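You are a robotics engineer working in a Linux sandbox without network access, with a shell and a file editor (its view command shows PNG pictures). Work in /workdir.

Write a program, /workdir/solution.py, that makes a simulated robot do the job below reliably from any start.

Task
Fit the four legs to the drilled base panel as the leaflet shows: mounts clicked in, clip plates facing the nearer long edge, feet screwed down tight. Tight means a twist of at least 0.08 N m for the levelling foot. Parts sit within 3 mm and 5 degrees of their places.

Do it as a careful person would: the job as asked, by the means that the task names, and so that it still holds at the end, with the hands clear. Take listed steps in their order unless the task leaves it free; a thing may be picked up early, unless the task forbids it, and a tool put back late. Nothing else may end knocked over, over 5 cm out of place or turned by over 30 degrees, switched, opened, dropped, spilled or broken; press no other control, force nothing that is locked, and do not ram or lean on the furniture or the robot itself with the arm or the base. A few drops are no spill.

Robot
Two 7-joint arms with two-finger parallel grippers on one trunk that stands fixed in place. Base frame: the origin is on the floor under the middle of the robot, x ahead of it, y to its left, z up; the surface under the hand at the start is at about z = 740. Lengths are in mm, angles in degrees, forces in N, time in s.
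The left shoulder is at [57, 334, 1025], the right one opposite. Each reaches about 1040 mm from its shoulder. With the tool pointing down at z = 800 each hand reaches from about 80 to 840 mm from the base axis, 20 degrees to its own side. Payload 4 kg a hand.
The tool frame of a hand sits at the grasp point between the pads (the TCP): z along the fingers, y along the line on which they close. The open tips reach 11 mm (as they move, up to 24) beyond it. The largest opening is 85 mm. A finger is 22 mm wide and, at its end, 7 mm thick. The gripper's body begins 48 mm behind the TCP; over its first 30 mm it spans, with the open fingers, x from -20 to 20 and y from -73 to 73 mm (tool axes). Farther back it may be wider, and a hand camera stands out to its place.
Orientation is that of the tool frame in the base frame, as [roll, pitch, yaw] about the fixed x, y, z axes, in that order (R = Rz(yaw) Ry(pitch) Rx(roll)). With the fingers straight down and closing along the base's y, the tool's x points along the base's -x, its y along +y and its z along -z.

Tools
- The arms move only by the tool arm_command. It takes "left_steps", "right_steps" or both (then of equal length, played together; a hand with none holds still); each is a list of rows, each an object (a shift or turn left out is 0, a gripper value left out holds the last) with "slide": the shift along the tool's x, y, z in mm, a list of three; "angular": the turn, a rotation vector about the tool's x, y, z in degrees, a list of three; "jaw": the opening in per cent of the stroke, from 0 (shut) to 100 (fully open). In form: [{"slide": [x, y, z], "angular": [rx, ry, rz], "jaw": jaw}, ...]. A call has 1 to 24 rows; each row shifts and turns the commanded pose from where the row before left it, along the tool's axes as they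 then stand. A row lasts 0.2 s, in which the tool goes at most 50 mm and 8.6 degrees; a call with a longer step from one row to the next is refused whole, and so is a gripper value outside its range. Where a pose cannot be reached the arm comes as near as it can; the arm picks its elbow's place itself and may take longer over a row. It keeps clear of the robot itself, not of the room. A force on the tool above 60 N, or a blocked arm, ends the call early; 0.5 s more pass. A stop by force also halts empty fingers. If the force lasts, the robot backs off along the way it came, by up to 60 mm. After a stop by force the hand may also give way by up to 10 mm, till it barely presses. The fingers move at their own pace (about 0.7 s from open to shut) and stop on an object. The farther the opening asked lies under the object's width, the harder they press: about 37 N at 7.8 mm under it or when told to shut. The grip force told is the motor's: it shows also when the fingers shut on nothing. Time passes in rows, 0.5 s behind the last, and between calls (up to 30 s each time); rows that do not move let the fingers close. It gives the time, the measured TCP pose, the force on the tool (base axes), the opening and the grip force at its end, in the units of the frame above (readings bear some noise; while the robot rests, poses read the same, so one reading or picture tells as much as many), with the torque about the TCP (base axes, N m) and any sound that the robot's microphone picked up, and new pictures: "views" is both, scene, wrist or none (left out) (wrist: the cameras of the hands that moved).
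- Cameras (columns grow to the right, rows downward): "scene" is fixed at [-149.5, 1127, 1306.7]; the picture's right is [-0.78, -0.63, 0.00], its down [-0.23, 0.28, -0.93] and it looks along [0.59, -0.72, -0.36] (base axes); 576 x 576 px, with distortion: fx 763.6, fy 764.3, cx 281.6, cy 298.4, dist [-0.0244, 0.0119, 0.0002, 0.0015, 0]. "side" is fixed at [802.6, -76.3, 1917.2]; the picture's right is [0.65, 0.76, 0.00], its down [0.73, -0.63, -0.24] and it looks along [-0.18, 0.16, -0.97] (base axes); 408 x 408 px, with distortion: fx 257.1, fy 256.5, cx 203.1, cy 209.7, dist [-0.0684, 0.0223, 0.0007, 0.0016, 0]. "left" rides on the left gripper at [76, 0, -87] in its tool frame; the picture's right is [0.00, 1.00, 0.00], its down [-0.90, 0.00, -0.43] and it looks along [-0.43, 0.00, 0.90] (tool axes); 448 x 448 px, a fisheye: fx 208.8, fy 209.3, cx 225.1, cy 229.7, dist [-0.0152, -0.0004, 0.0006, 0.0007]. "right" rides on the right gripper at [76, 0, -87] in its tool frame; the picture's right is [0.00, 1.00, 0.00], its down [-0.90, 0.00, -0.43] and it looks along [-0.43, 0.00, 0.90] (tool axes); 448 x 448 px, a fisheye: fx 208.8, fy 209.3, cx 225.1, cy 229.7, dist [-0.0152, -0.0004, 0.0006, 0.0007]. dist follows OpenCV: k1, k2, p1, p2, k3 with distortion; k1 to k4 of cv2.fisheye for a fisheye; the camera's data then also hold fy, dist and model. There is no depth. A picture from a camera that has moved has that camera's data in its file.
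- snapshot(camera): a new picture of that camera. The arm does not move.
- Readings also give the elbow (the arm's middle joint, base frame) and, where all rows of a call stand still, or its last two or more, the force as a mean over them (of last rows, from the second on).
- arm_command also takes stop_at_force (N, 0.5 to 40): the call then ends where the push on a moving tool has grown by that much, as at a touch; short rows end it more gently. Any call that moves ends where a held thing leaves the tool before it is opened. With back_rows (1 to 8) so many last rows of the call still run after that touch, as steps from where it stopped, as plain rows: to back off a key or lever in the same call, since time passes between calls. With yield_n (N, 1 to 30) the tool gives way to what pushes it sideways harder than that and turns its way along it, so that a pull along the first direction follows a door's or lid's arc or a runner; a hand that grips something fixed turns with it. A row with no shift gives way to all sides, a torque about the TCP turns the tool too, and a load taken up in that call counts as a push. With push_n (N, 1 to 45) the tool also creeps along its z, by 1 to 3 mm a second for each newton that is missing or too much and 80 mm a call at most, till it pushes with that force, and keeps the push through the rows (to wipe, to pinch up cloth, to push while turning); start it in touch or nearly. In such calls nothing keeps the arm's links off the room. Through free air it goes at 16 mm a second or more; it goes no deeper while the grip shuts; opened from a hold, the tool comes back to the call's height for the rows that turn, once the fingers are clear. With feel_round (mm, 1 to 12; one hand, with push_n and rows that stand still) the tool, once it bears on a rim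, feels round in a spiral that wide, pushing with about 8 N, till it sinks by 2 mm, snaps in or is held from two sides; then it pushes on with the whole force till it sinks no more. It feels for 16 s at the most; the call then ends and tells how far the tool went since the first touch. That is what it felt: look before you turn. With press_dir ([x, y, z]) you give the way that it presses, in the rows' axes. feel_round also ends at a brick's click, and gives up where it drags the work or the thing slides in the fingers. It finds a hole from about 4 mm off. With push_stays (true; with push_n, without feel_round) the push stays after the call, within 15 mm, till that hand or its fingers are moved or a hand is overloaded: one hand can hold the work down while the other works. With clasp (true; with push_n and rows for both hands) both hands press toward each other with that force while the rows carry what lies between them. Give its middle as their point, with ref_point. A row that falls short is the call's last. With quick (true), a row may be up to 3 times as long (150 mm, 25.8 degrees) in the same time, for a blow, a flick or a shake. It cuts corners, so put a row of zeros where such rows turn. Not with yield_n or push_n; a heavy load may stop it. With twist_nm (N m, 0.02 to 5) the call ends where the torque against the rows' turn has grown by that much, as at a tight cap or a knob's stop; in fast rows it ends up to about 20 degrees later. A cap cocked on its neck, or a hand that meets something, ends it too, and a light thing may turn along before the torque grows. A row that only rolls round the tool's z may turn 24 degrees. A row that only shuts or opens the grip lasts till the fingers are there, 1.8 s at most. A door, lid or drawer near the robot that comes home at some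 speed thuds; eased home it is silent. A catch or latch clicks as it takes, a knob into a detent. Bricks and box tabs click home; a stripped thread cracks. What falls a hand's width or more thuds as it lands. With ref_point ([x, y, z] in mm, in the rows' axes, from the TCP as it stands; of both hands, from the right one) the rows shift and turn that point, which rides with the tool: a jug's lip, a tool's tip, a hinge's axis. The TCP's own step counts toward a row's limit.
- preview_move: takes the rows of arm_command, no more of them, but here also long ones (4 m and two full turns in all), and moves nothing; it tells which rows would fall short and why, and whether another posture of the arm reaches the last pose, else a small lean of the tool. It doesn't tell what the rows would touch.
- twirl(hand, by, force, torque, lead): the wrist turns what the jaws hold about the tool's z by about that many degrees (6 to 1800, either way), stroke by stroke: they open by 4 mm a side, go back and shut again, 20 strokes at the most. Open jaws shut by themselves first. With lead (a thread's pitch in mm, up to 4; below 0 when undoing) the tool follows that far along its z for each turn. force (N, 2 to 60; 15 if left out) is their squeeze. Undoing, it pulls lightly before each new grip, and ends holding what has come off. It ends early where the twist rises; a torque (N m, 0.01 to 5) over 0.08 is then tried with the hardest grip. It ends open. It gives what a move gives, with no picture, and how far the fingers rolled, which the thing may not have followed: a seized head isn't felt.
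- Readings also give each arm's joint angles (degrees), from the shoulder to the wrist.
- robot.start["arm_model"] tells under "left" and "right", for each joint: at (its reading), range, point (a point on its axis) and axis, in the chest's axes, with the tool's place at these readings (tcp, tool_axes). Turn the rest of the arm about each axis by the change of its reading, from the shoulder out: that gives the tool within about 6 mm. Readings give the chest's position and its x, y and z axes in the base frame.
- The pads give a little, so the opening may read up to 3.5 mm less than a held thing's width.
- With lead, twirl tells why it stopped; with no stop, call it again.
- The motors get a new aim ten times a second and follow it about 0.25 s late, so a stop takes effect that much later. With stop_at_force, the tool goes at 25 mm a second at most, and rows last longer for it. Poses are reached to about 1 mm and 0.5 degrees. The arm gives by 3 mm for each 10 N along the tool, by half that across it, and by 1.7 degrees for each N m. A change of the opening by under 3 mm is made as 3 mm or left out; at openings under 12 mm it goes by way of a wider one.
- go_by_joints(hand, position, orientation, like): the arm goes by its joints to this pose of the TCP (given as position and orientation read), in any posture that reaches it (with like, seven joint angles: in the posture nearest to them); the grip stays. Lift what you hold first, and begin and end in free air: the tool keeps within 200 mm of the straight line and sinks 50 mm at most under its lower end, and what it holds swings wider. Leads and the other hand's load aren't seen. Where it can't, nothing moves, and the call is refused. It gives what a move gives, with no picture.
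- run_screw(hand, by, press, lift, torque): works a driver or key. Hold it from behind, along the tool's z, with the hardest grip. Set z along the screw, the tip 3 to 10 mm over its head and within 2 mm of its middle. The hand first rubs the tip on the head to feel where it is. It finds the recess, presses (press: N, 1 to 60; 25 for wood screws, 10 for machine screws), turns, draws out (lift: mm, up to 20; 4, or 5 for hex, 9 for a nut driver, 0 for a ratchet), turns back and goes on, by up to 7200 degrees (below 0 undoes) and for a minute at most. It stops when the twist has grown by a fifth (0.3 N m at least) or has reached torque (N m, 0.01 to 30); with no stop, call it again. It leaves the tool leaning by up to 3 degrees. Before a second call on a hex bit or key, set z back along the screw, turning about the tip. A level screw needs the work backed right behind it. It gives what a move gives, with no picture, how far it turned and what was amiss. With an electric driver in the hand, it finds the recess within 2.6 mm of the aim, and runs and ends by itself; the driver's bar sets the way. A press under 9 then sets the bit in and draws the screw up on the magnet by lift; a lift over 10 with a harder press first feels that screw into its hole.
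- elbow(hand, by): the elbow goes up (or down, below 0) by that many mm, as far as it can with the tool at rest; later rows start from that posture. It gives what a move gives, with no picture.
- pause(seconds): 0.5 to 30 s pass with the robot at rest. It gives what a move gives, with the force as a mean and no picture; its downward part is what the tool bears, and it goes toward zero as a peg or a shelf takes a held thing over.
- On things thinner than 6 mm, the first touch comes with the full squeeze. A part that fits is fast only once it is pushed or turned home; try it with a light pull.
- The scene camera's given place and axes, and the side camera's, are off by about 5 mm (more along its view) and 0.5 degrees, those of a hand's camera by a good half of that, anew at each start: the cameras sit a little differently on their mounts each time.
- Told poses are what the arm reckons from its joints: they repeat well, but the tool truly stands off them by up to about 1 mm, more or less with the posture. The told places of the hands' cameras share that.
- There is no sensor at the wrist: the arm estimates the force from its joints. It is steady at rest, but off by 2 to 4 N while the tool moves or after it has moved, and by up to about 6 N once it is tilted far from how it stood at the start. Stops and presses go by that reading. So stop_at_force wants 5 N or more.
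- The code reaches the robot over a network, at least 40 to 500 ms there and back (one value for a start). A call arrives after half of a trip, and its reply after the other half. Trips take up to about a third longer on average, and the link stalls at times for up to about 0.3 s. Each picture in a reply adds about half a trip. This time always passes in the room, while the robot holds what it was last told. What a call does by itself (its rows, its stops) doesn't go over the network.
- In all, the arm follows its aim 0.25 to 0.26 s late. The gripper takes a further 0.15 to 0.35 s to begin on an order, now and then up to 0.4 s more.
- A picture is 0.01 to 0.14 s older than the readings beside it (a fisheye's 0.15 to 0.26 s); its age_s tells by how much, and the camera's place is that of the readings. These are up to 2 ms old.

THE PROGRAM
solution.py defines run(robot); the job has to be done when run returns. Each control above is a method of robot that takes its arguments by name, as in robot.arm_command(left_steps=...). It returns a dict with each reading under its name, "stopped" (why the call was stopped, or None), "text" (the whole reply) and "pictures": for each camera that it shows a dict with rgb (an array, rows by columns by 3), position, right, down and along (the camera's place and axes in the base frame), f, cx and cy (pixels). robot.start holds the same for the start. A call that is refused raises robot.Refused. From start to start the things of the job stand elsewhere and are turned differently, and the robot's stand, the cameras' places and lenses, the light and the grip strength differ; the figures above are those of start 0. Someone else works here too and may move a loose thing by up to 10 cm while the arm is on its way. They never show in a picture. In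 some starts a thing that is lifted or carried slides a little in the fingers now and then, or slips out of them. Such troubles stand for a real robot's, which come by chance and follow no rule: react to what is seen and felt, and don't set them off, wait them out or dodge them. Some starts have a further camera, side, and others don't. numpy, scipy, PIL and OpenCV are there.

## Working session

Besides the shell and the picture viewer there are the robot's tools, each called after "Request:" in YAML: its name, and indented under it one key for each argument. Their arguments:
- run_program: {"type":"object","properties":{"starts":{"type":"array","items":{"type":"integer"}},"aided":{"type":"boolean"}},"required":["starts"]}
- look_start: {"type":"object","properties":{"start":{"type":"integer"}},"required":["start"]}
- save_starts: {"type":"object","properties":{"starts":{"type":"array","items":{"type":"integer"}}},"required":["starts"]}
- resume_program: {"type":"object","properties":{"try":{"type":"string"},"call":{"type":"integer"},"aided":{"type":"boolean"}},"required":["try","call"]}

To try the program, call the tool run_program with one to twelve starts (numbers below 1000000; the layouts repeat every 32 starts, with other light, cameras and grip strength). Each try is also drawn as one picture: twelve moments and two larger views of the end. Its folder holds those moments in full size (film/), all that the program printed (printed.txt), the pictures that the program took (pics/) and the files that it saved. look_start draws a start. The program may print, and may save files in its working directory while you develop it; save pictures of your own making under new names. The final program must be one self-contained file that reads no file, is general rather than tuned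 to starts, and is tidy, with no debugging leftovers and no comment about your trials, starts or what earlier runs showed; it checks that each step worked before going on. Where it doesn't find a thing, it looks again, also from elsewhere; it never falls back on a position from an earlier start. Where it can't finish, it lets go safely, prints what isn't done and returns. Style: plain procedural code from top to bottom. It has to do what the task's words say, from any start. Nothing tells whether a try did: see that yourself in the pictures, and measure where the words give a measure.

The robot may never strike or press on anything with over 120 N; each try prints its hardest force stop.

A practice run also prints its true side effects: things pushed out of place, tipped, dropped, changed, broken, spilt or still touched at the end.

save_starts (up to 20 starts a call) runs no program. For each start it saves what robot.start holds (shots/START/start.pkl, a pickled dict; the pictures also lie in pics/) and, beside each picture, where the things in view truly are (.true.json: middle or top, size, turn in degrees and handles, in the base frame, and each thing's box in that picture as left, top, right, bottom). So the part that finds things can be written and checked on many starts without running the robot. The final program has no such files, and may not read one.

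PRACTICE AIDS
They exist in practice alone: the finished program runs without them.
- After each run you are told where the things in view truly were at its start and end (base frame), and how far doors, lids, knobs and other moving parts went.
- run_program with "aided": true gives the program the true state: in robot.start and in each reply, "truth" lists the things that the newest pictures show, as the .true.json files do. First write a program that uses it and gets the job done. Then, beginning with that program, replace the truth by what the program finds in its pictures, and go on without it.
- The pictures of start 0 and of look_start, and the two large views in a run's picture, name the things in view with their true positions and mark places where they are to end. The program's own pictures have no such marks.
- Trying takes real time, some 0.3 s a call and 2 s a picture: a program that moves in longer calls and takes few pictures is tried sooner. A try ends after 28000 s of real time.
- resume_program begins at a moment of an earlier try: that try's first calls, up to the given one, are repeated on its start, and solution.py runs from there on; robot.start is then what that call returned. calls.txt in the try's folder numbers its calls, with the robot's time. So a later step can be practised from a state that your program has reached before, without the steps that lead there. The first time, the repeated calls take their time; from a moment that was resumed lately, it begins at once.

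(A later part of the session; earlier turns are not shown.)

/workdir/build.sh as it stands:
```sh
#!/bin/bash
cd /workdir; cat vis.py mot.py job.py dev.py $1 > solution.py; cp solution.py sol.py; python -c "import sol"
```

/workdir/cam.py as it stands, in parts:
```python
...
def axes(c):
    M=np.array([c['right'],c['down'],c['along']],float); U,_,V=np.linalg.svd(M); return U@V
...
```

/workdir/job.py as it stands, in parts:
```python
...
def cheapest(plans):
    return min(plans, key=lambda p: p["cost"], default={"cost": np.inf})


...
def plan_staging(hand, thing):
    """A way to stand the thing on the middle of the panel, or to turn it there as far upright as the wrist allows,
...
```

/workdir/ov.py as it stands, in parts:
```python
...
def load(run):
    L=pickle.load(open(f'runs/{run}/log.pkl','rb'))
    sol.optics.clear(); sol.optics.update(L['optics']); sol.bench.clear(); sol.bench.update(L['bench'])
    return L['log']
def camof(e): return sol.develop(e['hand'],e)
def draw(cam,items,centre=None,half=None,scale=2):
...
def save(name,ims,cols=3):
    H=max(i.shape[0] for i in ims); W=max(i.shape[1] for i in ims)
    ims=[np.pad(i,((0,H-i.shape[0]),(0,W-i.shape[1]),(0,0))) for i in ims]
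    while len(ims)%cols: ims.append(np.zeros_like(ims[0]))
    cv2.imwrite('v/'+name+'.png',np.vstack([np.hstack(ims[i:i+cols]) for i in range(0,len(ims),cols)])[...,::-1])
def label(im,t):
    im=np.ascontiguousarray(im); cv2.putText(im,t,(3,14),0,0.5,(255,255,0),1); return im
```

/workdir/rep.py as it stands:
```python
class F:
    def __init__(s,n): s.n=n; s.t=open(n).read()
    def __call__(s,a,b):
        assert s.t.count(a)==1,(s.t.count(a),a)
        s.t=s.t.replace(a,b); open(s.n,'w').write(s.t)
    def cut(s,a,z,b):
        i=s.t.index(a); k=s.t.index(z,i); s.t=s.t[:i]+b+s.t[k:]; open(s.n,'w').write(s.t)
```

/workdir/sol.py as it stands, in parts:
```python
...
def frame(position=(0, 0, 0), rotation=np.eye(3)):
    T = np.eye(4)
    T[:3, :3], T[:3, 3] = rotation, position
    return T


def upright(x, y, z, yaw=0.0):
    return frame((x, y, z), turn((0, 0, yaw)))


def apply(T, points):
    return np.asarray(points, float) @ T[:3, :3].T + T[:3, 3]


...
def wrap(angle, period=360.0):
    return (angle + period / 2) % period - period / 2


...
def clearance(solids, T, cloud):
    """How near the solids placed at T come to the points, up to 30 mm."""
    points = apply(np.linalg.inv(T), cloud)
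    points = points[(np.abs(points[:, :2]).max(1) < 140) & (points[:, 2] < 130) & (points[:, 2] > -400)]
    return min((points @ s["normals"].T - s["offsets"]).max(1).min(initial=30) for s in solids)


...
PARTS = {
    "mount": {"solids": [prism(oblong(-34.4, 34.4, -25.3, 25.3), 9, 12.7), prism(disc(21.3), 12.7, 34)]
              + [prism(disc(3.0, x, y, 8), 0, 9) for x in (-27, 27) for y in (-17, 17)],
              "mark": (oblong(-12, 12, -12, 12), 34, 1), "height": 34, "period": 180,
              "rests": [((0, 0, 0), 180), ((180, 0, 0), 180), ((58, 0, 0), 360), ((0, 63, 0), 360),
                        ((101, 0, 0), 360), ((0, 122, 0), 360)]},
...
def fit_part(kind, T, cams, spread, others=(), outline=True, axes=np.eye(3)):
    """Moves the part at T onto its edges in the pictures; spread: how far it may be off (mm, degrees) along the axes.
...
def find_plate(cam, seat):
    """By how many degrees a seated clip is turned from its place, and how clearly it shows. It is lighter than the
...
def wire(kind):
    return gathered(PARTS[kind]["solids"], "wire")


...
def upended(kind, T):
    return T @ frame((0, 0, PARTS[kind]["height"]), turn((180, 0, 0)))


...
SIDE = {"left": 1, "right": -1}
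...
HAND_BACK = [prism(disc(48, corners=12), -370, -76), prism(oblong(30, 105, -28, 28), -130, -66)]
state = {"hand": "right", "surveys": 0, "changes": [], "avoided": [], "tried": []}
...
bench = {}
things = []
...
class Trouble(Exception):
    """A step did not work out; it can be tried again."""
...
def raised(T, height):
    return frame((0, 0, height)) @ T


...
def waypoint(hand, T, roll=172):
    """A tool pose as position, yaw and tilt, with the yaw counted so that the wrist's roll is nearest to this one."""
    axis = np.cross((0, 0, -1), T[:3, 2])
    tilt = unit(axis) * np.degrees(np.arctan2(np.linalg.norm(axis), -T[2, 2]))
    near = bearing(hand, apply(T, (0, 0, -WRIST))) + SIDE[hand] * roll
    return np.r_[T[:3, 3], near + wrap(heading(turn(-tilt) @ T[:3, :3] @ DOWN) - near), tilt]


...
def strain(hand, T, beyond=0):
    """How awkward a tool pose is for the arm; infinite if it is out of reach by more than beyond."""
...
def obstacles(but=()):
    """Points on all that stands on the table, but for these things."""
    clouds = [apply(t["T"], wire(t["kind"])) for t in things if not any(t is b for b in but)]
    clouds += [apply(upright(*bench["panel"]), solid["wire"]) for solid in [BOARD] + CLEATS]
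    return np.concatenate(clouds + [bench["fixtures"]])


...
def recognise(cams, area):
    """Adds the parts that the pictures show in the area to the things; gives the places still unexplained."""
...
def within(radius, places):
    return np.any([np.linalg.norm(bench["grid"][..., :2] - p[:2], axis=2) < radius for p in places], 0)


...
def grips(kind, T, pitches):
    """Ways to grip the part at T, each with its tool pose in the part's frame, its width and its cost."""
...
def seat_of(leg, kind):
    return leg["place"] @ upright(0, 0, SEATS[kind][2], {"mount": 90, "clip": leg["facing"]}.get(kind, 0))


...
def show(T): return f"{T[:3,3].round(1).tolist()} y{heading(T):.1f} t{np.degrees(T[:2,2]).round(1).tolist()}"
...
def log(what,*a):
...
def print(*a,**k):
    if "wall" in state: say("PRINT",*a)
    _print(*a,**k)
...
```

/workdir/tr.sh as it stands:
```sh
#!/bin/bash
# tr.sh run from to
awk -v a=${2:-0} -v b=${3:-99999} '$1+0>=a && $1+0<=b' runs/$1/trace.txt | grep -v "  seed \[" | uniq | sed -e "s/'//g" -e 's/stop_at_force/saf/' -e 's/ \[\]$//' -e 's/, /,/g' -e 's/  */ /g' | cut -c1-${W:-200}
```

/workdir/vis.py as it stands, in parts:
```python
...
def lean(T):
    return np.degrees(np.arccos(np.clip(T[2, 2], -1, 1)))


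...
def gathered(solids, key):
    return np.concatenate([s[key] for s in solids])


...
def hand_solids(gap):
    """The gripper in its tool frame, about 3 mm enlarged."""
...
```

Request:
resume_program:
  try: "025_start51"
  call: 542
  aided: true

```text
start 51: the program ran to its end; ended at 1811 s after 120 calls; force stops 0; side effects: none; picture: runs/026_start51/film.png
truly, at the start (base frame, mm): leg tube middle [700.0, 355.0, 782.0], turned -46.0 degrees; kickboard clip middle [519.0, 539.0, 748.0], turned -41.0 degrees; leg tube middle [628.0, -430.0, 782.0], turned 112.0 degrees; kickboard clip middle [523.0, -388.0, 748.0], turned -145.0 degrees; leg tube middle [764.0, 366.0, 782.0], turned -107.0 degrees; kickboard clip middle [653.0, 470.0, 748.0], turned -121.0 degrees; leg tube middle [722.0, -316.0, 782.0], turned 16.0 degrees; kickboard clip middle [644.0, -330.0, 748.0], turned 88.0 degrees; leg mount middle [519.0, 366.0, 757.0], turned 42.0 degrees; levelling foot middle [606.0, 592.0, 755.0], turned -71.0 degrees; leg mount middle [493.0, -215.0, 757.0], turned 114.0 degrees; levelling foot middle [845.0, -169.0, 755.0], turned -85.0 degrees; leg mount middle [627.0, 344.0, 757.0], turned -92.0 degrees; levelling foot middle [791.0, 490.0, 755.0], turned 166.0 degrees; leg mount middle [590.0, -191.0, 757.0], turned 169.0 degrees; levelling foot middle [729.0, -197.0, 755.0], turned -158.0 degrees
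truly, at the end (base frame, mm): leg tube middle [567.0, 230.0, 804.0], turned 180.0 degrees; kickboard clip middle [561.0, 230.0, 789.0], turned -92.0 degrees; leg tube middle [568.0, -80.0, 804.0], turned -89.0 degrees; kickboard clip middle [561.0, -80.0, 789.0], turned -91.0 degrees; leg tube middle [743.0, 230.0, 804.0], turned -91.0 degrees; kickboard clip middle [750.0, 231.0, 789.0], turned 87.0 degrees; leg tube middle [744.0, -80.0, 804.0], turned 0.0 degrees; kickboard clip middle [750.0, -79.0, 789.0], turned 92.0 degrees; leg mount middle [743.0, 230.0, 764.0], turned 90.0 degrees; levelling foot middle [567.0, 230.0, 845.0], turned -13.0 degrees; leg mount middle [743.0, -80.0, 764.0], turned 90.0 degrees; levelling foot middle [744.0, -80.0, 845.0], turned 85.0 degrees; leg mount middle [567.0, 230.0, 764.0], turned 90.0 degrees; levelling foot middle [743.0, 230.0, 845.0], turned -111.0 degrees; leg mount middle [567.0, -80.0, 764.0], turned -89.0 degrees; levelling foot middle [568.0, -80.0, 845.0], turned -127.0 degrees
far right 2.0 [0.0, 96.0, 85.0]
far right 3.0 [0.0, 95.0, 85.0]
far right 0.5 [0.0, 92.0, 85.0]
far left 5.5 [-92.0, 94.0, -112.0]
far left 1.0 [-91.0, 88.0, -111.0]
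far left -2.0 [-91.0, 87.0, -111.0]
near right 0.0 [-91.0, -91.0, -129.0]
near right -7.0 [-89.0, -97.0, -127.0]
near right 0.0 [-89.0, -91.0, -127.0]
near left 2.0 [179.0, -91.0, -14.0]
near left -8.5 [180.0, -100.0, -13.0]
near left 1.0 [180.0, -92.0, -13.0]
```

```bash
cd /workdir; W=170 ./tr.sh 026_start51 | head -40; cat > t79.py <<'E'
from ov import *
L=load('026_start51'); ims=[]
for k,e in enumerate(L):
    if e['tag']!='check': continue
    seat=e['info'][1]; far=seat[0,3]>bench['panel'][0]
    leg=dict(place=raised(seat,-74),facing=0 if far else 180); cs=seat_of(leg,'clip'); cam=camof(e)
    tr=[t['yaw'] for t in e['truth'] if 'clip' in t['name'] and np.linalg.norm(np.array(t['centre'][:2])-seat[:2,3])<12][0]
    others=[(PARTS[k]['solids'],seat_of(leg,k)) for k in ('tube','clip','foot')]
    T,q=fit_part('mount',seat_of(leg,'mount'),[cam],(3,3,0.3,0.05,0.05,0.5),others); sh=(T[:3,3]-seat_of(leg,'mount')[:3,3])*(1,1,0)
    print(k,wrap(tr-90,180),np.round(find_plate(cam,cs),2),sh.round(1),np.round(find_plate(cam,frame(sh)@cs),2))
    ims.append(label(draw(cam,[('mount',seat_of(leg,'mount'),(0,255,0))],apply(cs,(20,0,16)),45,4),f'{k} {tr}'))
save('a',ims[:4],4)
E
python t79.py
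```

```text
1537.5 #0 check
1537.5 plate foot 2.0 0.27492523
1537.5 seen foot [-1.8,0.3,1.3] y-0.2 t[-0.3,-0.4] 0.86
1537.5 PRINT far right 2.0 [0.0,96.0,85.0]
1537.5 slant 27.4 left [731. -85. 806. 200. 18. -51. 0.]
1551.1 l {saf: 12} [731.2,-84.6,806.1] [-179.9,-53.6,19.9] F [2.1,0.4,-1.5] gap 58.4 q4 52.3 q7 -84.8
1553.3 l {saf: 20} [731.1,-84.4,806.4] [179.7,-53.7,18.3] F [0.9,1.5,-1.1] gap 41.2 q4 55.4 q7 -84.3
1568.6 #1 check
1568.6 plate foot 3.0 0.34456682
1568.6 seen foot [-1.8,0.1,-0.2] y0.3 t[-0.7,-0.4] 0.87
1568.6 PRINT far right 3.0 [0.0,95.0,85.0]
1568.6 slant 27.4 left [731. -85. 806. 200. 18. -51. 0.]
1581.8 l {saf: 12} [731.3,-85.0,805.8] [179.7,-54.1,20.3] F [-0.3,-0.2,-2.7] gap 58.4 q4 52.4 q7 -84.8
1584.1 l {saf: 20} [730.8,-83.6,805.9] [179.8,-54.2,17.0] F [-0.2,0.9,-2.4] gap 40.7 q4 57.4 q7 -83.5
1599.5 #2 check
1599.5 plate foot 0.5 0.4144302
1599.5 seen foot [-1.5,0.5,0.4] y0.0 t[-0.5,-0.3] 0.87
1599.5 PRINT far right 0.5 [0.0,92.0,85.0]
1607.0 #3 check
1607.0 plate foot 5.5 0.34195268
1607.0 seen foot [-0.4,3.3,0.7] y-0.1 t[-0.6,0.0] 0.85
1607.0 PRINT far left 5.5 [-92.0,94.0,-112.0]
1607.0 slant 30.8 left [732. 223. 806. 210. 27. -47. 0.]
1615.5 l {saf: 12} [731.9,223.4,805.2] [-179.8,-53.9,29.8] F [1.0,0.9,-2.6] gap 58.4 q4 94.2 q7 -85.5
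1618.0 l {saf: 20} [731.3,224.7,805.4] [-179.7,-54.0,24.2] F [1.4,2.1,-2.3] gap 42.4 q4 98.6 q7 -83.3
1628.2 #4 check
1628.2 plate foot 1.0 0.3409609
1628.2 seen foot [-0.2,3.0,1.6] y-0.0 t[-0.6,0.0] 0.85
1628.2 PRINT far left 1.0 [-91.0,88.0,-111.0]
1628.2 slant 30.8 left [732. 223. 806. 210. 27. -47. 0.]
1636.8 l {saf: 12} [732.1,224.1,805.1] [-179.8,-54.2,29.7] F [0.4,1.6,-2.2] gap 58.4 q4 94.4 q7 -88.4
1638.9 l {saf: 20} [731.9,224.5,805.0] [-179.8,-54.2,28.8] F [0.5,2.1,-1.5] gap 42.4 q4 95.3 q7 -88.1
1649.2 #5 check
1649.2 plate foot -2.0 0.29414386
1649.2 seen foot [0.1,3.6,1.3] y-0.0 t[-0.7,-0.1] 0.86
1649.2 PRINT far left -2.0 [-91.0,87.0,-111.0]
1658.0 #6 check
1658.0 plate foot 0.0 0.6360004
1658.0 seen foot [2.3,0.5,0.3] y0.3 t[0.4,0.2] 0.86
1658.0 PRINT near right 0.0 [-91.0,-91.0,-129.0]
0 6.0 [2.   0.27] [-2.3  1.2  0. ] [5.   0.48]
1 5.0 [3.   0.34] [-2.3  0.8  0. ] [4.   0.51]
2 2.0 [0.5  0.41] [-2.1  1.   0. ] [1.   0.56]
3 4.0 [5.5  0.34] [-0.6  3.   0. ] [3.5  0.53]
4 -2.0 [1.   0.34] [-0.6  2.8  0. ] [-1.5   0.49]
5 -3.0 [-2.    0.29] [-0.3  3.3  0. ] [-3.    0.53]
6 -1.0 [0.   0.64] [ 2.2 -0.1  0. ] [-1.   0.7]
7 -7.0 [-7.    0.47] [ 3.8 -0.2  0. ] [-7.    0.57]
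8 -1.0 [0.   0.61] [ 3.  -0.3  0. ] [-0.5  0.7]
9 -1.0 [2.  0.5] [ 0.8 -2.4  0. ] [-1.    0.68]
10 -10.0 [-8.5   0.26] [ 0.7 -2.4  0. ] [-9.5   0.45]
11 -2.0 [1.   0.41] [ 0.9 -2.4  0. ] [-1.5   0.63]
```

View /workdir/v/a.png

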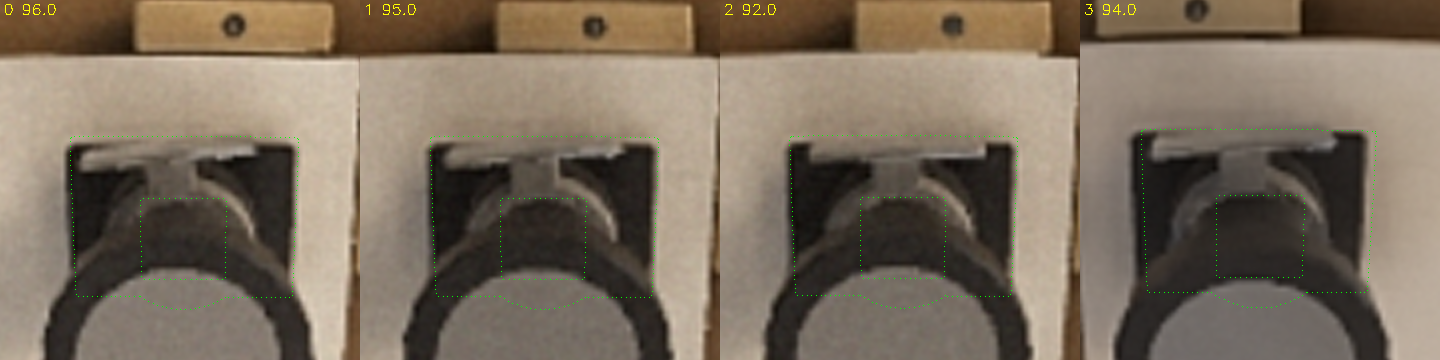

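```bash
cd /workdir; python - <<'E'
from rep import F
j=F('job.py')
j('''def inspect(robot, leg, kind):
''','''def clip_turn(cam, leg):
    """By how many degrees the picture shows the leg's clip turned from its place, or None if it shows no clip."""
    seat, upper = seat_of(leg, "mount"), [(PARTS[kind]["solids"], seat_of(leg, kind)) for kind in ("tube", "clip", "foot")]
    shift = (fit_part("mount", seat, [cam], (3, 3, 0.3, 0.05, 0.05, 0.5), upper)[0] - seat)[:3, 3]
    yaw, contrast = find_plate(cam, frame(shift * (1, 1, 0)) @ seat_of(leg, "clip"))
    log('plate', yaw, contrast, shift)
    return yaw if contrast > 0.2 else None


def inspect(robot, leg, kind):
''')
j('''        yaw, contrast = find_plate(cam, seat_of(leg, "clip"))
        log('plate', kind, yaw, contrast)
        leg["askew"] = yaw * (contrast > 0.18)
        if kind == "clip":
            return seat @ upright(0, 0, 0, yaw) if contrast > 0.18 else None
''','''        yaw = clip_turn(cam, leg)
        leg["askew"] = yaw or 0
        if kind == "clip":
            return None if yaw is None else seat @ upright(0, 0, 0, yaw)
''')
E
./build.sh; cat > t77.py <<'E'
import pickle
from ov import *
D=pickle.load(open('plates.pkl','rb')); R=[]
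def lg(w,*a): R.append(a[:2])
sol.log=lg
for d in D: clip_turn(d['cam'],d['leg'])
R=np.array(R); ok=np.array([d['true'] is not None for d in D]); e=R[ok,0]-[d['true'] for d in D if d['true'] is not None]
print(e.std(),np.sort(np.abs(e))[-10:],np.sort(R[ok,1])[:4],np.sort(R[~ok,1])[-4:])
E
OMP_NUM_THREADS=1 python t77.py; W=230 ./tr.sh 025_start80 | grep -n "PRINT\|plan\|things" | tail -32
```

```text
0.5773757821980774 [1.  1.  1.  1.  1.  1.  1.5 2.  2.  3. ] [0.23 0.28 0.32 0.33] [0.1  0.11 0.11 0.12]
234:1234.8 things 14 [(f,709,270),(f,503,465),(c,491,342),(c,568,360),(f,773,-543),(f,877,-337)]
235:1299.3 things 14 [(f,773,-543),(f,877,-337),(f,709,270),(f,503,465),(c,491,342),(c,569,360)]
236:1299.3 plan staging 2.9 left clip [569.1,360.4,740.7] y-8.4 t[0.0,-0.0] w 42.5 pitch 0 open 62.5 pick [569. 360. 768. 172. 0. 0. 0.] goal [575. -5. 784. 142. -0. -0. -0.] lean 0
243:1336.5 plan direct 9.6 right clip [574.9,-5.1,756.5] y-38.5 t[-0.0,-0.0] w 42.5 pitch 0 open 62.5 pick [ 575. -5. 784. -219. 0. -0. 0.] goal [ 692. -180. 809. -180. 0. 0. 0.] lean 0
246:1345.2 PRINT far right leg,clip: things are not where they were
250:1380.5 things 14 [(f,709,270),(f,503,465),(c,491,342),(f,773,-543),(f,877,-337),(c,574,-5)]
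251:1424.6 things 16 [(f,709,270),(f,503,465),(c,491,342),(f,773,-543),(f,877,-337),(c,574,-5),(c,589,-155,31),(c,612,-175)]
252:1424.6 PRINT far right leg,clip: no clip was found that can be gripped
256:1476.8 things 15 [(f,709,270),(f,503,465),(c,491,342),(f,773,-543),(f,877,-337),(c,574,-5),(c,612,-176)]
257:1519.0 things 16 [(f,709,270),(f,503,465),(c,491,342),(f,773,-543),(f,877,-337),(c,574,-5),(c,612,-176),(c,589,-155,31)]
258:1519.0 PRINT far right leg,clip: no clip was found that can be gripped
262:1567.3 things 15 [(f,709,270),(f,503,465),(c,491,342),(f,773,-543),(f,877,-337),(c,574,-5),(c,612,-176)]
263:1611.9 things 16 [(f,709,270),(f,503,465),(c,491,342),(f,773,-543),(f,877,-337),(c,574,-5),(c,612,-176),(c,589,-155,32)]
264:1611.9 PRINT far right leg,clip: no clip was found that can be gripped
268:1661.7 things 16 [(f,709,270),(f,503,465),(c,491,342),(f,773,-543),(f,877,-337),(c,574,-5),(c,589,-154,35),(c,612,-175)]
269:1661.7 PRINT far right leg,clip: no clip was found that can be gripped
273:1729.4 things 15 [(f,709,270),(f,503,465),(c,491,342),(f,773,-543),(f,877,-337),(c,573,-5),(c,612,-175)]
274:1771.4 things 16 [(f,709,270),(f,503,465),(c,491,342),(f,773,-543),(f,877,-337),(c,573,-5),(c,612,-175),(c,589,-154,33)]
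275:1771.4 PRINT far right leg,clip: no clip was found that can be gripped
279:1834.1 things 15 [(f,709,270),(f,503,465),(c,491,342),(f,773,-543),(f,877,-337),(c,573,-5),(c,612,-175)]
280:1877.4 things 16 [(f,709,270),(f,503,465),(c,491,342),(f,773,-543),(f,877,-337),(c,573,-5),(c,612,-175),(c,588,-155,31)]
281:1877.4 PRINT far right leg,clip: no clip was found that can be gripped
285:1941.4 things 15 [(f,709,270),(f,503,465),(c,491,342),(f,773,-543),(f,877,-338),(c,574,-5),(c,612,-175)]
286:1985.1 things 16 [(f,709,270),(f,503,465),(c,491,342),(f,773,-543),(f,877,-338),(c,574,-5),(c,612,-175),(c,589,-155,32)]
287:1985.1 PRINT far right leg,clip: no clip was found that can be gripped
291:2032.3 things 15 [(f,709,270),(f,503,465),(c,491,342),(f,774,-543),(f,877,-337),(c,574,-5),(c,612,-175)]
292:2076.1 things 16 [(f,709,270),(f,503,465),(c,491,342),(f,774,-543),(f,877,-337),(c,574,-5),(c,612,-175),(c,589,-155,31)]
293:2076.1 PRINT far right leg,clip: no clip was found that can be gripped
297:2126.7 things 15 [(f,709,270),(f,503,465),(c,491,342),(f,774,-543),(f,878,-337),(c,574,-5),(c,612,-175)]
298:2165.6 things 16 [(f,709,270),(f,503,465),(c,491,342),(f,774,-543),(f,878,-337),(c,574,-5),(c,612,-175),(c,589,-154,33)]
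299:2165.6 PRINT far right leg,clip: no clip was found that can be gripped
300:2186.2 PRINT Not done: clip of the far right leg,clip of the near right leg,clip of the far left leg,clip of the near left leg,foot of the near left leg,foot of the far left leg,foot of the near right leg,foot of the far right leg
```

```bash
cd /workdir; W=230 ./tr.sh 025_start57 | grep -n "PRINT\|plan\|things" | tail -30 | head -18; cat t64.py; python - <<'E'
from ov import *
for r in ('025_start57','025_start80'):
    L=load(r); e=L[-1]; print(r,len(L),bench['panel'])
    print([(t['name'],t['centre'],t['tilt']) for t in L[-1]['truth'] if ('foot' in t['name'] if r[-1]=='7' else 'clip' in t['name'])])
    print([(k,x['hand'][0],np.round(x['info']).astype(int).tolist()) for k,x in enumerate(L) if x['tag']=='station'][-14:])
E
```

```text
301:1389.2 plan staging 7.2 left foot [672.3,339.5,745.7] y4.6 t[3.1,-38.2] w 53.5 pitch 28 open 73.5 pick [674. 322. 771. 275. 14. 1. 0.] goal [575. 90. 786. 95. 28. 2. 0.] lean 0
304:1412.4 PRINT near left leg,foot: things are not where they were
309:1458.2 things 16 [(f,569,-396),(f,904,-232),(f,683,-75,23),(f,672,339,42)]
310:1458.2 plan staging 11.3 left foot [672.9,339.1,745.7] y3.4 t[2.3,-38.3] w 53.5 pitch 28 open 73.5 pick [674. 322. 771. 273. 14. 1. 0.] goal [571. 92. 786. 33. 15. -23. 0.] lean 0
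318:1542.9 things 16 [(f,569,-396),(f,904,-232),(f,683,-75,23),(f,574,94)]
319:1542.9 plan direct 8.7 left foot [574.3,94.1,755.6] y-1.3 t[0.0,-0.0] w 53.5 pitch 0 open 73.5 pick [574. 94. 786. 149. 0. 0. 0.] goal [518. 229. 860. 90. 0. 0. 0.] lean 0
343:1710.3 PRINT far left leg,foot: no foot was found that can be gripped
348:1748.9 things 16 [(f,569,-396),(f,904,-232),(f,683,-75,23)]
349:1748.9 PRINT far left leg,foot: no foot was found that can be gripped
354:1786.1 things 16 [(f,569,-396),(f,904,-232),(f,683,-75,23)]
355:1786.1 PRINT far left leg,foot: no foot was found that can be gripped
360:1824.1 things 16 [(f,569,-396),(f,904,-232),(f,683,-75,23)]
361:1824.1 PRINT far left leg,foot: no foot was found that can be gripped
366:1861.5 things 16 [(f,569,-396),(f,904,-232),(f,683,-75,23)]
367:1861.5 PRINT far left leg,foot: no foot was found that can be gripped
372:1898.6 things 16 [(f,569,-396),(f,904,-232),(f,683,-75,23)]
373:1898.6 PRINT far left leg,foot: no foot was found that can be gripped
378:1936.6 things 16 [(f,569,-396),(f,904,-232),(f,683,-75,23)]
# view logged shots with the things known then: t64.py RUN k k k
from ov import *
L=load(sys.argv[1]); ims=[]
for k in map(int,sys.argv[2:]):
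    e=L[k]; cam=camof(e)
    items=[(t['kind'],t['T'],(0,255,0) if t['leg'] else (255,0,0)) for t in e['things']]
    if e['tag'] in('stage','aim'): items.append((e['info'][0],cam['tool']@e['info'][1],(0,255,255)))
    ims.append(label(draw(cam,items,scale=2),f"{k} {e['tag']}"))
save('a',ims,2)
025_start57 216 [604.43  74.72 756.07  -0.13]
[('levelling foot', [598.0, 319.0, 757.0], 44), ('levelling foot', [904.0, -233.0, 755.0], 0), ('levelling foot', [518.0, 230.0, 845.0], 0), ('levelling foot', [570.0, -397.0, 755.0], 0)]
[(200, 'l', [-51, 280, 245, 10]), (201, 'l', [-31, 490, 245, 10]), (203, 'l', [101, 427, 210, 180, 30]), (204, 'l', [111, 257, 210, 180, 30]), (205, 'l', [-29, 37, 200, 60]), (206, 'l', [-69, 107, 200, 170]), (207, 'l', [-69, 227, 245, 10]), (208, 'l', [-49, 437, 245, 10]), (210, 'l', [150, 454, 210, 180, 30]), (211, 'l', [160, 284, 210, 180, 30]), (212, 'l', [20, 64, 200, 60]), (213, 'l', [-20, 134, 200, 170]), (214, 'l', [-20, 254, 245, 10]), (215, 'l', [0, 464, 245, 10])]
025_start80 221 [604.9  -25.22 756.48   0.  ]
[('kickboard clip', [486.0, 341.0, 748.0], 0), ('kickboard clip', [593.0, -161.0, 775.0], 32), ('kickboard clip', [580.0, -9.0, 764.0], 0), ('kickboard clip', [620.0, -176.0, 764.0], 0)]
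[(206, 'r', [-51, 280, 245, 10]), (207, 'r', [-31, 490, 245, 10]), (208, 'r', [-40, 144, 160, 50, 0]), (209, 'r', [-40, 144, 160, 170, 0]), (210, 'r', [-40, 144, 160, 290, 0]), (212, 'r', [101, 427, 210, 180, 30]), (213, 'r', [111, 257, 210, 180, 30]), (214, 'r', [-29, 37, 200, 60]), (215, 'r', [-69, 107, 200, 170]), (216, 'r', [-69, 227, 245, 10]), (217, 'r', [-49, 437, 245, 10]), (218, 'r', [-36, 144, 160, 50, 0]), (219, 'r', [-36, 144, 160, 170, 0]), (220, 'r', [-36, 144, 160, 290, 0])]
```

```bash
cd /workdir; grep -n "683\.\|68[0-9]\.[0-9], -7" runs/025_start57/trace.txt | cut -c1-220 | head -8; grep -n "things" runs/025_start57/trace.txt | cut -c1-200 | grep -B2 -m1 "683"; python - <<'E'
from ov import *
L=load('025_start57')
print([(k,x['hand'][0],x['tag'],round(x['time'])) for k,x in enumerate(L) if 1200<x['time']<1400])
E
```

```text
453:1309.8   seed [684.2  -29.46 756.07] 0.36 ('foot', '[683.9, -75.1, 739.5] y-3.7 t[20.2, -9.9]', 0.86, np.float64(0.61))
260: 711.0 things 16 [('f', 696, 542), ('f', 844, 388), ('t', 608, 380, 90), ('c', 574, 456), ('c', 489, 479), ('f', 569, -396), ('f', 904, -232), ('t', 572, 57), ('c', 483, -369), ('c', 718, -189), (
294: 848.9 things 16 [('f', 569, -396), ('f', 904, -232), ('c', 483, -369), ('c', 718, -189), ('t', 766, -362), ('t', 667, -445), ('f', 695, 542), ('f', 843, 389), ('t', 573, 93), ('c', 573, 456), ('c
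455:1309.8 things 16 [('f', 569, -396), ('f', 904, -232), ('f', 843, 389), ('f', 683, -75, 23)]
[(102, 'l', 'aim', 1222), (103, 'l', 'check', 1243), (104, 'l', 'pick', 1252), (105, 'l', 'check', 1276), (106, 'l', 'station', 1285), (107, 'l', 'station', 1288), (108, 'l', 'station', 1296), (109, 'l', 'station', 1301), (110, 'l', 'station', 1307), (111, 'l', 'station', 1310), (112, 'l', 'pick', 1327), (113, 'l', 'check', 1354), (114, 'l', 'station', 1364), (115, 'l', 'station', 1367), (116, 'l', 'station', 1375), (117, 'l', 'station', 1380), (118, 'l', 'station', 1386), (119, 'l', 'station', 1389)]
```

```bash
cd /workdir; sed -n 440,458p runs/025_start57/trace.txt | cut -c1-200; python - <<'E'
from ov import *
L=load('025_start57'); ims=[]
T=[t for t in L[112]['things'] if t['kind']=='foot' and abs(t['T'][0,3]-683)<3][0]['T']
for k in range(106,112):
    e=L[k]; cam=camof(e)
    items=[(t['kind'],t['T'],(0,255,0)) for t in e['things'] if t['leg']]+[('foot',T,(255,0,0))]
    ims.append(label(draw(cam,items,T[:3,3],70,3),f"{k}"))
save('a',ims,3)
for t in L[112]['things']:
    if t['leg'] and np.linalg.norm(t['T'][:2,3]-T[:2,3])<60: print(t['kind'],show(t['T']),clearance(PARTS[t['kind']]['solids'],t['T'],apply(T,wire('foot'))),clearance(PARTS['foot']['solids'],T,apply(t['T'],wire(t['kind']))))
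print([(t['name'],t['centre'],t['tilt']) for t in L[111]['truth'] if 'foot' in t['name']])
E
```

```text
1267.9 step foot near left 1
1276.1 #105 check
1276.1 seen foot [2.7, 2.8, 30.2] y0.1 t[-0.0, 0.2] 0.18
1276.1 plate after foot 1.5000000000000002 0.5870681
1309.8   seed [845.14 390.18 740.07] 0.87 ('foot', '[843.9, 389.2, 740.1] y4.9 t[-0.0, -0.0]', 0.98, np.float64(0.81))
1309.8   seed [600.98 318.73 740.07] 0.81 ('foot', '[588.9, 319.9, 745.4] y82.7 t[38.0, -4.8]', 0.71, np.float64(0.77))
1309.8   seed [560.86 266.82 756.07] 0.48 None
1309.8   seed [488.67 182.98 756.07] 0.46 None
1309.8   seed [684.2  -29.46 756.07] 0.36 None
1309.8   seed [580.9  282.77 756.07] 0.25 None
1309.8   seed [600.98 318.73 740.07] 0.81 ('foot', '[588.9, 319.9, 745.4] y82.7 t[38.0, -4.8]', 0.71, np.float64(0.77))
1309.8   seed [560.86 266.82 756.07] 0.48 None
1309.8   seed [488.67 182.98 756.07] 0.46 None
1309.8   seed [684.2  -29.46 756.07] 0.36 ('foot', '[683.9, -75.1, 739.5] y-3.7 t[20.2, -9.9]', 0.86, np.float64(0.61))
1309.8   seed [580.9  282.77 756.07] 0.25 None
1309.8 things 16 [('f', 569, -396), ('f', 904, -232), ('f', 843, 389), ('f', 683, -75, 23)]
1309.8 plan staging 6.1 left foot [843.9, 389.2, 740.1] y4.9 t[-0.0, -0.0] w 53.5 pitch 20 open 73.5 pick [841. 389. 771. 185.   2. -20.   0.] goal [573.  96. 786. 125. -16. -11.  -0.] lean 0
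1327.0 #112 pick foot [843.9, 389.2, 740.1] y4.9 t[-0.0, -0.0] -> [843.3, 389.5, 740.1] y3.5 t[-0.0, -0.0] 0.98
1335.6     l {'stop_at_force': 12} [840.2, 389.3, 769.3] [-180.0, -20.1, 3.5] F [-1.2, -2.7, 1.6] gap 74.1 q4 46.3 q7 -1.0 []
mount [693.0, -79.2, 747.5] y90.2 t[-0.3, -0.4] -1.7523877741165954 -5.560954956155978
tube [693.5, -79.4, 761.1] y-0.0 t[-0.4, -0.1] 3.199559094178653 -6.448350965219106
clip [692.6, -79.6, 781.2] y-0.0 t[0.0, 0.0] 4.361619538157015 4.606551334208575
[('levelling foot', [598.0, 319.0, 757.0], 44), ('levelling foot', [904.0, -233.0, 755.0], 0), ('levelling foot', [843.0, 391.0, 755.0], 0), ('levelling foot', [570.0, -397.0, 755.0], 0)]
```

View /workdir/v/a.png

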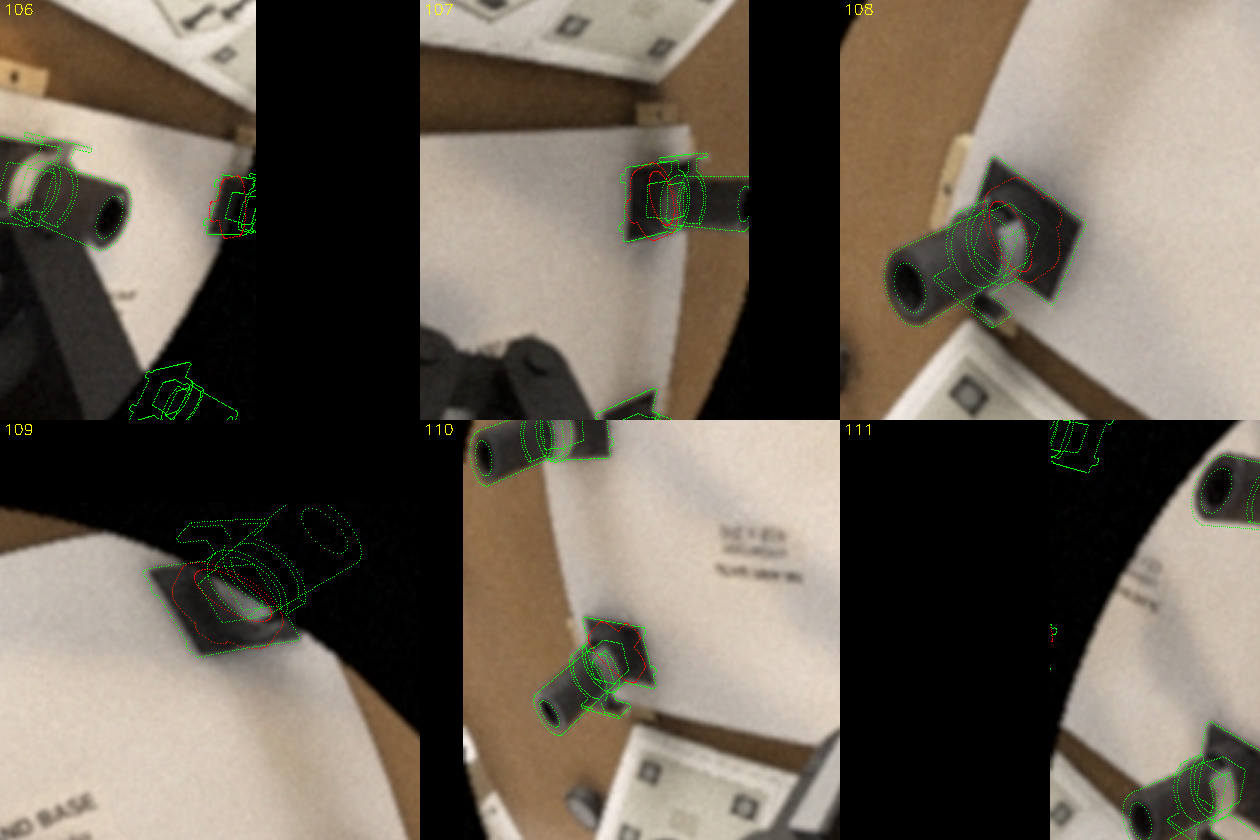

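```bash
cd /workdir; python - <<'E'
from rep import F
v=F('vis.py')
v('''    apart = all(clearance(solids, place, apply(T, wire(option["kind"]))) > -3 for solids, place in others)
    return dict(option, T=T, quality=quality * apart)
''','''    own = (PARTS[option["kind"]]["solids"], T)
    apart = all(clearance(*a, apply(b[1], gathered(b[0], "wire"))) > -3 for near in others for a, b in ((own, near), (near, own)))
    return dict(option, T=T, quality=quality * apart)
''')
E
./build.sh; cat > t80.py <<'E'
from ov import *
import re
sol.log=lambda *a:None
sol.state.update({'chest position':[0,0,1025],'chest axes':np.eye(3)})
L=load('025_start80'); e=L[-1]
sol.things[:]=[dict(t,leg={'x':1} if t['leg'] else None) for t in e['things']]
print([(t['kind'][0],t['T'][:3,3].round()) for t in things if not t['leg']])
area=within(90,[np.array([600,-165])]); recognise([camof(x) for x in L[-9:]],area)
C=[t for t in things if t['kind']=='clip' and abs(t['T'][1,3]+165)<40]
ims=[draw(camof(x),[(t['kind'],t['T'],(255,0,0)) for t in C],np.array([600,-165,765]),110,3) for x in L[-3:-1]]; save('a',ims,2)
for t in C:
    print(show(t['T']))
    for ig in ([],C):
        cloud=obstacles([t]+ig); R=[]
        for w in grips('clip',t['T'],range(-55,56,5) if lean(t['T'])<10 else range(-180,180,4)):
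            tool=t['T']@w['grip']
            if min(strain(h,tool) for h in SIDE)<np.inf: R.append((round(max(clearance(hand_solids(round(w['width']+o))+HAND_BACK,tool,cloud) for o in (10,20)),1),w['width'],round(180-lean(tool))))
        print(len(R),sorted(R)[::-1][:6])
E
OMP_NUM_THREADS=1 python t80.py
```

```text
[('f', array([710., 271., 740.])), ('f', array([504., 466., 741.])), ('c', array([492., 342., 741.])), ('f', array([ 774., -544.,  741.])), ('f', array([ 878., -338.,  740.])), ('c', array([574.,  -5., 756.])), ('c', array([ 613., -176.,  756.]))]
[612.7, -175.7, 756.4] y-4.0 t[-0.0, 0.0]
114 [(np.float64(-0.4), 42.5, 20), (np.float64(-0.4), 42.5, 15), (np.float64(-0.4), 42.5, 15), (np.float64(-0.4), 42.5, 10), (np.float64(-0.4), 42.5, 10), (np.float64(-0.4), 42.5, 5)]
114 [(np.float64(16.7), 42.5, 10), (np.float64(16.5), 42.5, 10), (np.float64(16.4), 42.5, 10), (np.float64(11.5), 7.7, 5), (np.float64(11.1), 42.5, 15), (np.float64(10.9), 7.7, 5)]
[590.4, -154.1, 766.9] y-23.1 t[-21.1, -26.9]
0 []
0 []
```

View /workdir/v/a.png

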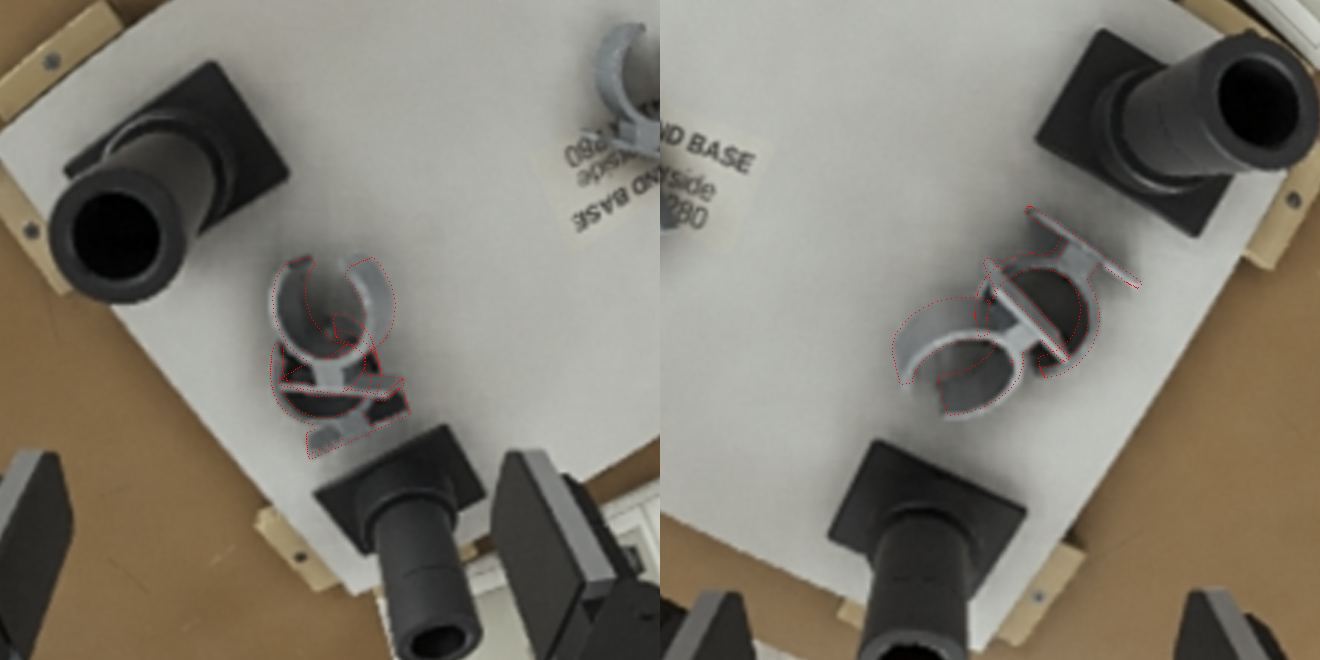

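```bash
cd /workdir; python - <<'E'
from rep import F
j=F('job.py')
j('abs(axes[1]) > 0.45','abs(axes[1]) > 0.65')
j('''        starts += [thing["T"] @ upright(0, 0, 0, yaw) for yaw in (-22, 22, 45)] + [upended(kind, thing["T"])]
''','''        starts += [thing["T"] @ upright(0, 0, 0, yaw) for yaw in (-22, 22, 45) if lean(way["grip"]) > 165]
        starts += [upended(kind, thing["T"])]
''')
j('''    raise Trouble("no %s was found that can be gripped" % kind)
''','''    things[:] = [t for t in things if t.get("leg") or t["kind"] != kind]
    raise Trouble("no %s was found that can be gripped" % kind)
''')
E
./build.sh; cat >> t80.py <<'E'
for t in C:
    p=cheapest(plan_staging(h,t) for h in SIDE); print(p['cost'],p.get('width'),'grip' in p and waypoint(p['hand'],t['T']@p['grip']).round())
E
OMP_NUM_THREADS=1 python t80.py | tail -6; grep -n -B6 "seat for the foot" runs/025_start82/trace.txt | cut -c1-200
```

```text
114 [(np.float64(16.7), 42.5, 10), (np.float64(16.5), 42.5, 10), (np.float64(16.4), 42.5, 10), (np.float64(11.5), 7.7, 5), (np.float64(11.1), 42.5, 15), (np.float64(10.9), 7.7, 5)]
[590.4, -154.1, 766.9] y-23.1 t[-21.1, -26.9]
10 [(np.float64(-2.0), 7.7, 35), (np.float64(-3.1), 7.7, 36), (np.float64(-6.4), 7.7, 35), (np.float64(-10.9), 7.7, 36), (np.float64(-11.1), 7.7, 37), (np.float64(-12.2), 7.7, 47)]
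10 [(np.float64(3.7), 7.7, 35), (np.float64(-3.1), 7.7, 36), (np.float64(-6.4), 7.7, 35), (np.float64(-10.9), 7.7, 36), (np.float64(-11.1), 7.7, 37), (np.float64(-12.2), 7.7, 47)]
22.415133788428186 42.5 [ 613. -176.  784. -196.   -0.   -0.   -0.]
inf None False
373-1188.5 #114 pick foot [674.0, 489.9, 739.9] y-3.6 t[0.0, 0.0] -> [673.5, 489.9, 739.8] y-2.8 t[0.0, 0.0] 1.0
374-1196.3     l {'stop_at_force': 12} [673.1, 490.5, 769.8] [180.0, 0.1, 27.3] F [-1.6, 0.1, 1.2] gap 74.0 q4 60.7 q7 -12.5 []
375-1198.2 carry 19 rows z [41, 41, 41, 41, 41, 57, 64]
376-1205.1 #115 aim
377-1205.1 hold foot [-0.1, 0.0, -30.5] y149.9 t[0.1, -0.0] -> [0.3, -0.0, -29.9] y149.9 t[0.1, -0.0] 1.0
378-1205.1 seat foot [-2.92 -3.79  5.52] 0.42365148592095386
379:1205.1 PRINT near left leg, foot: the seat for the foot was not seen
```

```bash
cd /workdir; python - <<'E'
from ov import *
L=load('025_start82'); ims=[]
for k in [k for k,e in enumerate(L) if e['tag']=='aim' and k>=115][:3]:
    e=L[k]; cam=camof(e); leg=dict(place=e['info'][2],facing=180)
    S=seat_of(leg,'tube'); T,q=fit_part('tube',S,[cam],(3,3,0.3,0.05,0.05,0.5),outline=False)
    print(k,show(S),show(T),q,[t['centre'] for t in e['truth'] if 'tube' in t['name'] and abs(t['centre'][0]-S[0,3])+abs(t['centre'][1]-S[1,3])<20])
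    ims.append(label(draw(cam,[('tube',S,(0,255,0)),('tube',T,(255,0,0))],apply(S,(0,0,70)),70,3),f"{k}"))
save('a',ims,3)
E
grep -n "seat \|step " runs/025_start82/trace.txt | sed -n '/step clip near left/,$p' | head -16 | cut -c1-120
```

```text
115 [516.1, 280.5, 761.4] y-0.2 t[0.0, 0.0] [513.2, 276.7, 761.4] y-0.2 t[-0.0, -0.0] 0.42365148592095386 [[517.0, 281.0, 804.0]]
134 [516.1, 280.5, 761.4] y-0.2 t[0.0, 0.0] [516.3, 280.9, 761.4] y-0.2 t[0.0, 0.0] 0.9062206723034677 [[517.0, 281.0, 804.0]]
145 [692.1, 280.1, 761.4] y-0.2 t[0.0, 0.0] [692.4, 279.8, 761.4] y-0.2 t[0.0, -0.0] 0.9055004648430385 [[694.0, 280.0, 804.0]]
327:1031.3 step clip near left 0
334:1051.4 step clip near left 1
351:1115.9 seat clip [0.4  0.37 5.5 ] 1.0
359:1135.4 step clip near left 2
368:1172.8 step clip near left 3
371:1180.5 step foot near left 0
378:1205.1 seat foot [-2.92 -3.79  5.52] 0.42365148592095386
379:1205.1 PRINT near left leg, foot: the seat for the foot was not seen
380:1205.1 step foot near left 1
399:1270.4 step foot near left 2
423:1388.4 seat foot [0.23 0.45 5.51] 0.9062206723034677
434:1517.7 step foot near left 3
438:1522.7 step foot far left 0
457:1633.7 seat foot [ 0.34 -0.27  5.5 ] 0.9055004648430385
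469:1765.6 step foot far left 1
473:1768.4 step foot near right 0
```

View /workdir/v/a.png

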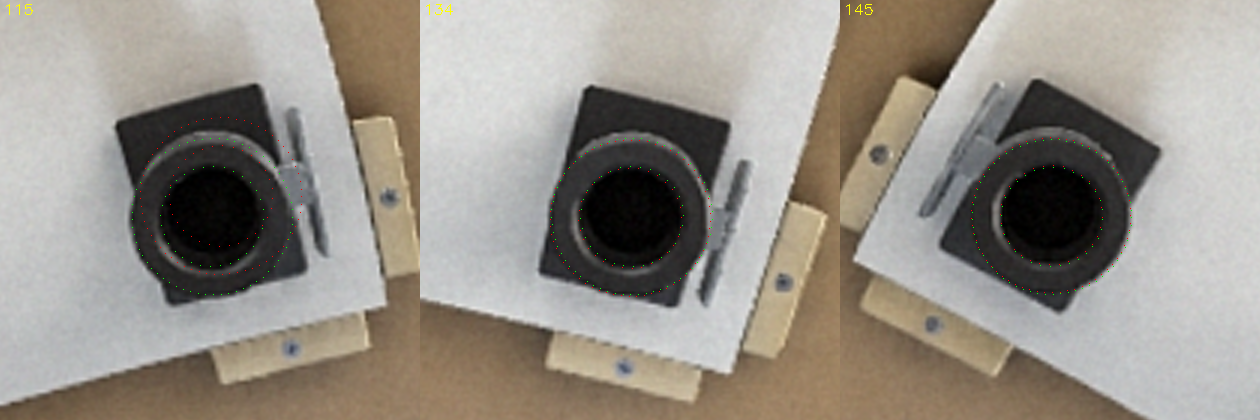

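```bash
cd /workdir; cat > t81.py <<'E'
import glob
from ov import *
R=[]
for r in sorted(glob.glob('runs/02[125]_start*')):
    try: L=load(r[5:])
    except Exception: continue
    for k,e in enumerate(L):
        if e['tag']!='aim' or e['info'][0]=='mount': continue
        below='mount' if e['info'][0]=='tube' else 'tube'; S=seat_of(dict(place=e['info'][2],facing=0),below); cam=camof(e)
        f=[fit_part(below,S,[cam],(s,s,0.3,0.05,0.05,0.5),outline=below=='mount') for s in (3,0.2)]
        g=fit_part(below,f[1][0],[cam],(0.2,0.2,0.3,0.05,0.05,0.5),outline=below=='mount')
        R.append((f[0][1],f[1][1],np.linalg.norm((f[0][0]-f[1][0])[:2,3]),np.linalg.norm((f[0][0]-S)[:2,3])))
        if f[0][1]<0.75 or R[-1][2]>0.6 or f[1][1]>f[0][1]+0.05: print(r[5:],k,below,np.round(R[-1],2))
R=np.array(R); print(len(R),np.percentile(R,[1,50,99],axis=0))
E
OMP_NUM_THREADS=1 python t81.py | tail -40
```

```text
021_start34 79 tube [0.97 0.84 0.76 0.96]
021_start36 54 tube [1.   1.   0.62 0.82]
021_start36 60 tube [1.   0.97 0.78 1.  ]
021_start36 63 tube [0.97 0.66 1.   1.2 ]
021_start37 53 tube [0.97 0.84 0.82 1.  ]
021_start37 64 tube [0.97 0.84 0.98 1.17]
021_start38 54 tube [0.83 0.53 0.66 0.8 ]
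021_start38 57 tube [0.75 0.47 1.21 1.32]
021_start39 53 tube [1.   0.78 0.98 1.19]
021_start39 56 tube [0.81 0.41 1.1  1.26]
021_start39 59 tube [0.88 1.   0.28 0.37]
021_start39 63 tube [0.94 0.84 0.63 0.82]
021_start39 82 tube [0.97 0.53 1.3  1.46]
021_start39 85 tube [0.97 0.47 1.4  1.55]
021_start40 46 tube [0.84 0.84 0.93 1.  ]
021_start40 55 tube [1.   0.78 0.81 1.01]
021_start40 58 tube [0.91 0.91 0.77 0.95]
021_start40 61 tube [0.87 0.94 0.36 0.47]
021_start41 63 tube [0.91 0.97 0.81 1.  ]
021_start41 66 tube [1.   1.   0.61 0.85]
021_start41 69 tube [0.81 1.   0.72 0.86]
022_start46 113 tube [1.   0.97 0.6  0.79]
022_start47 67 tube [0.88 0.87 0.65 0.84]
022_start47 158 tube [0.91 0.78 0.98 1.15]
022_start49 83 tube [1.   1.   0.63 0.88]
022_start52 86 mount [0.87 0.59 0.96 2.24]
022_start52 108 tube [0.72 0.72 0.1  0.15]
022_start52 141 tube [1.   0.34 1.57 1.73]
025_start53 94 tube [0.91 0.97 0.31 0.46]
025_start54 73 tube [0.84 1.   0.61 0.71]
025_start57 137 tube [0.94 1.   0.73 0.9 ]
025_start82 97 tube [0.84 0.97 0.33 0.41]
025_start82 115 tube [0.42 0.97 4.93 4.78]
025_start82 134 tube [0.91 1.   0.38 0.51]
248 [[0.76 0.47 0.02 0.05]
 [0.97 0.97 0.23 0.51]
 [1.   1.   1.35 1.78]]
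```

```bash
cd /workdir; python - <<'E'
from rep import F
j=F('job.py')
j('''        T, quality = fit_part(below, seat_of(leg, below), [cam], (3, 3, 0.3, 0.05, 0.05, 0.5), outline=below == "mount")
''','''        for spread in (3, 0.2):
            T, quality = fit_part(below, seat_of(leg, below), [cam], (spread, spread, 0.3, 0.05, 0.05, 0.5), outline=below == "mount")
            if quality > 0.6:
                break
''')
E
./build.sh; mkdir -p old/v27; cp vis.py mot.py job.py dev.py old/v27/; grep -c "x_inj\|inject" solution.py
```

```text
0
```

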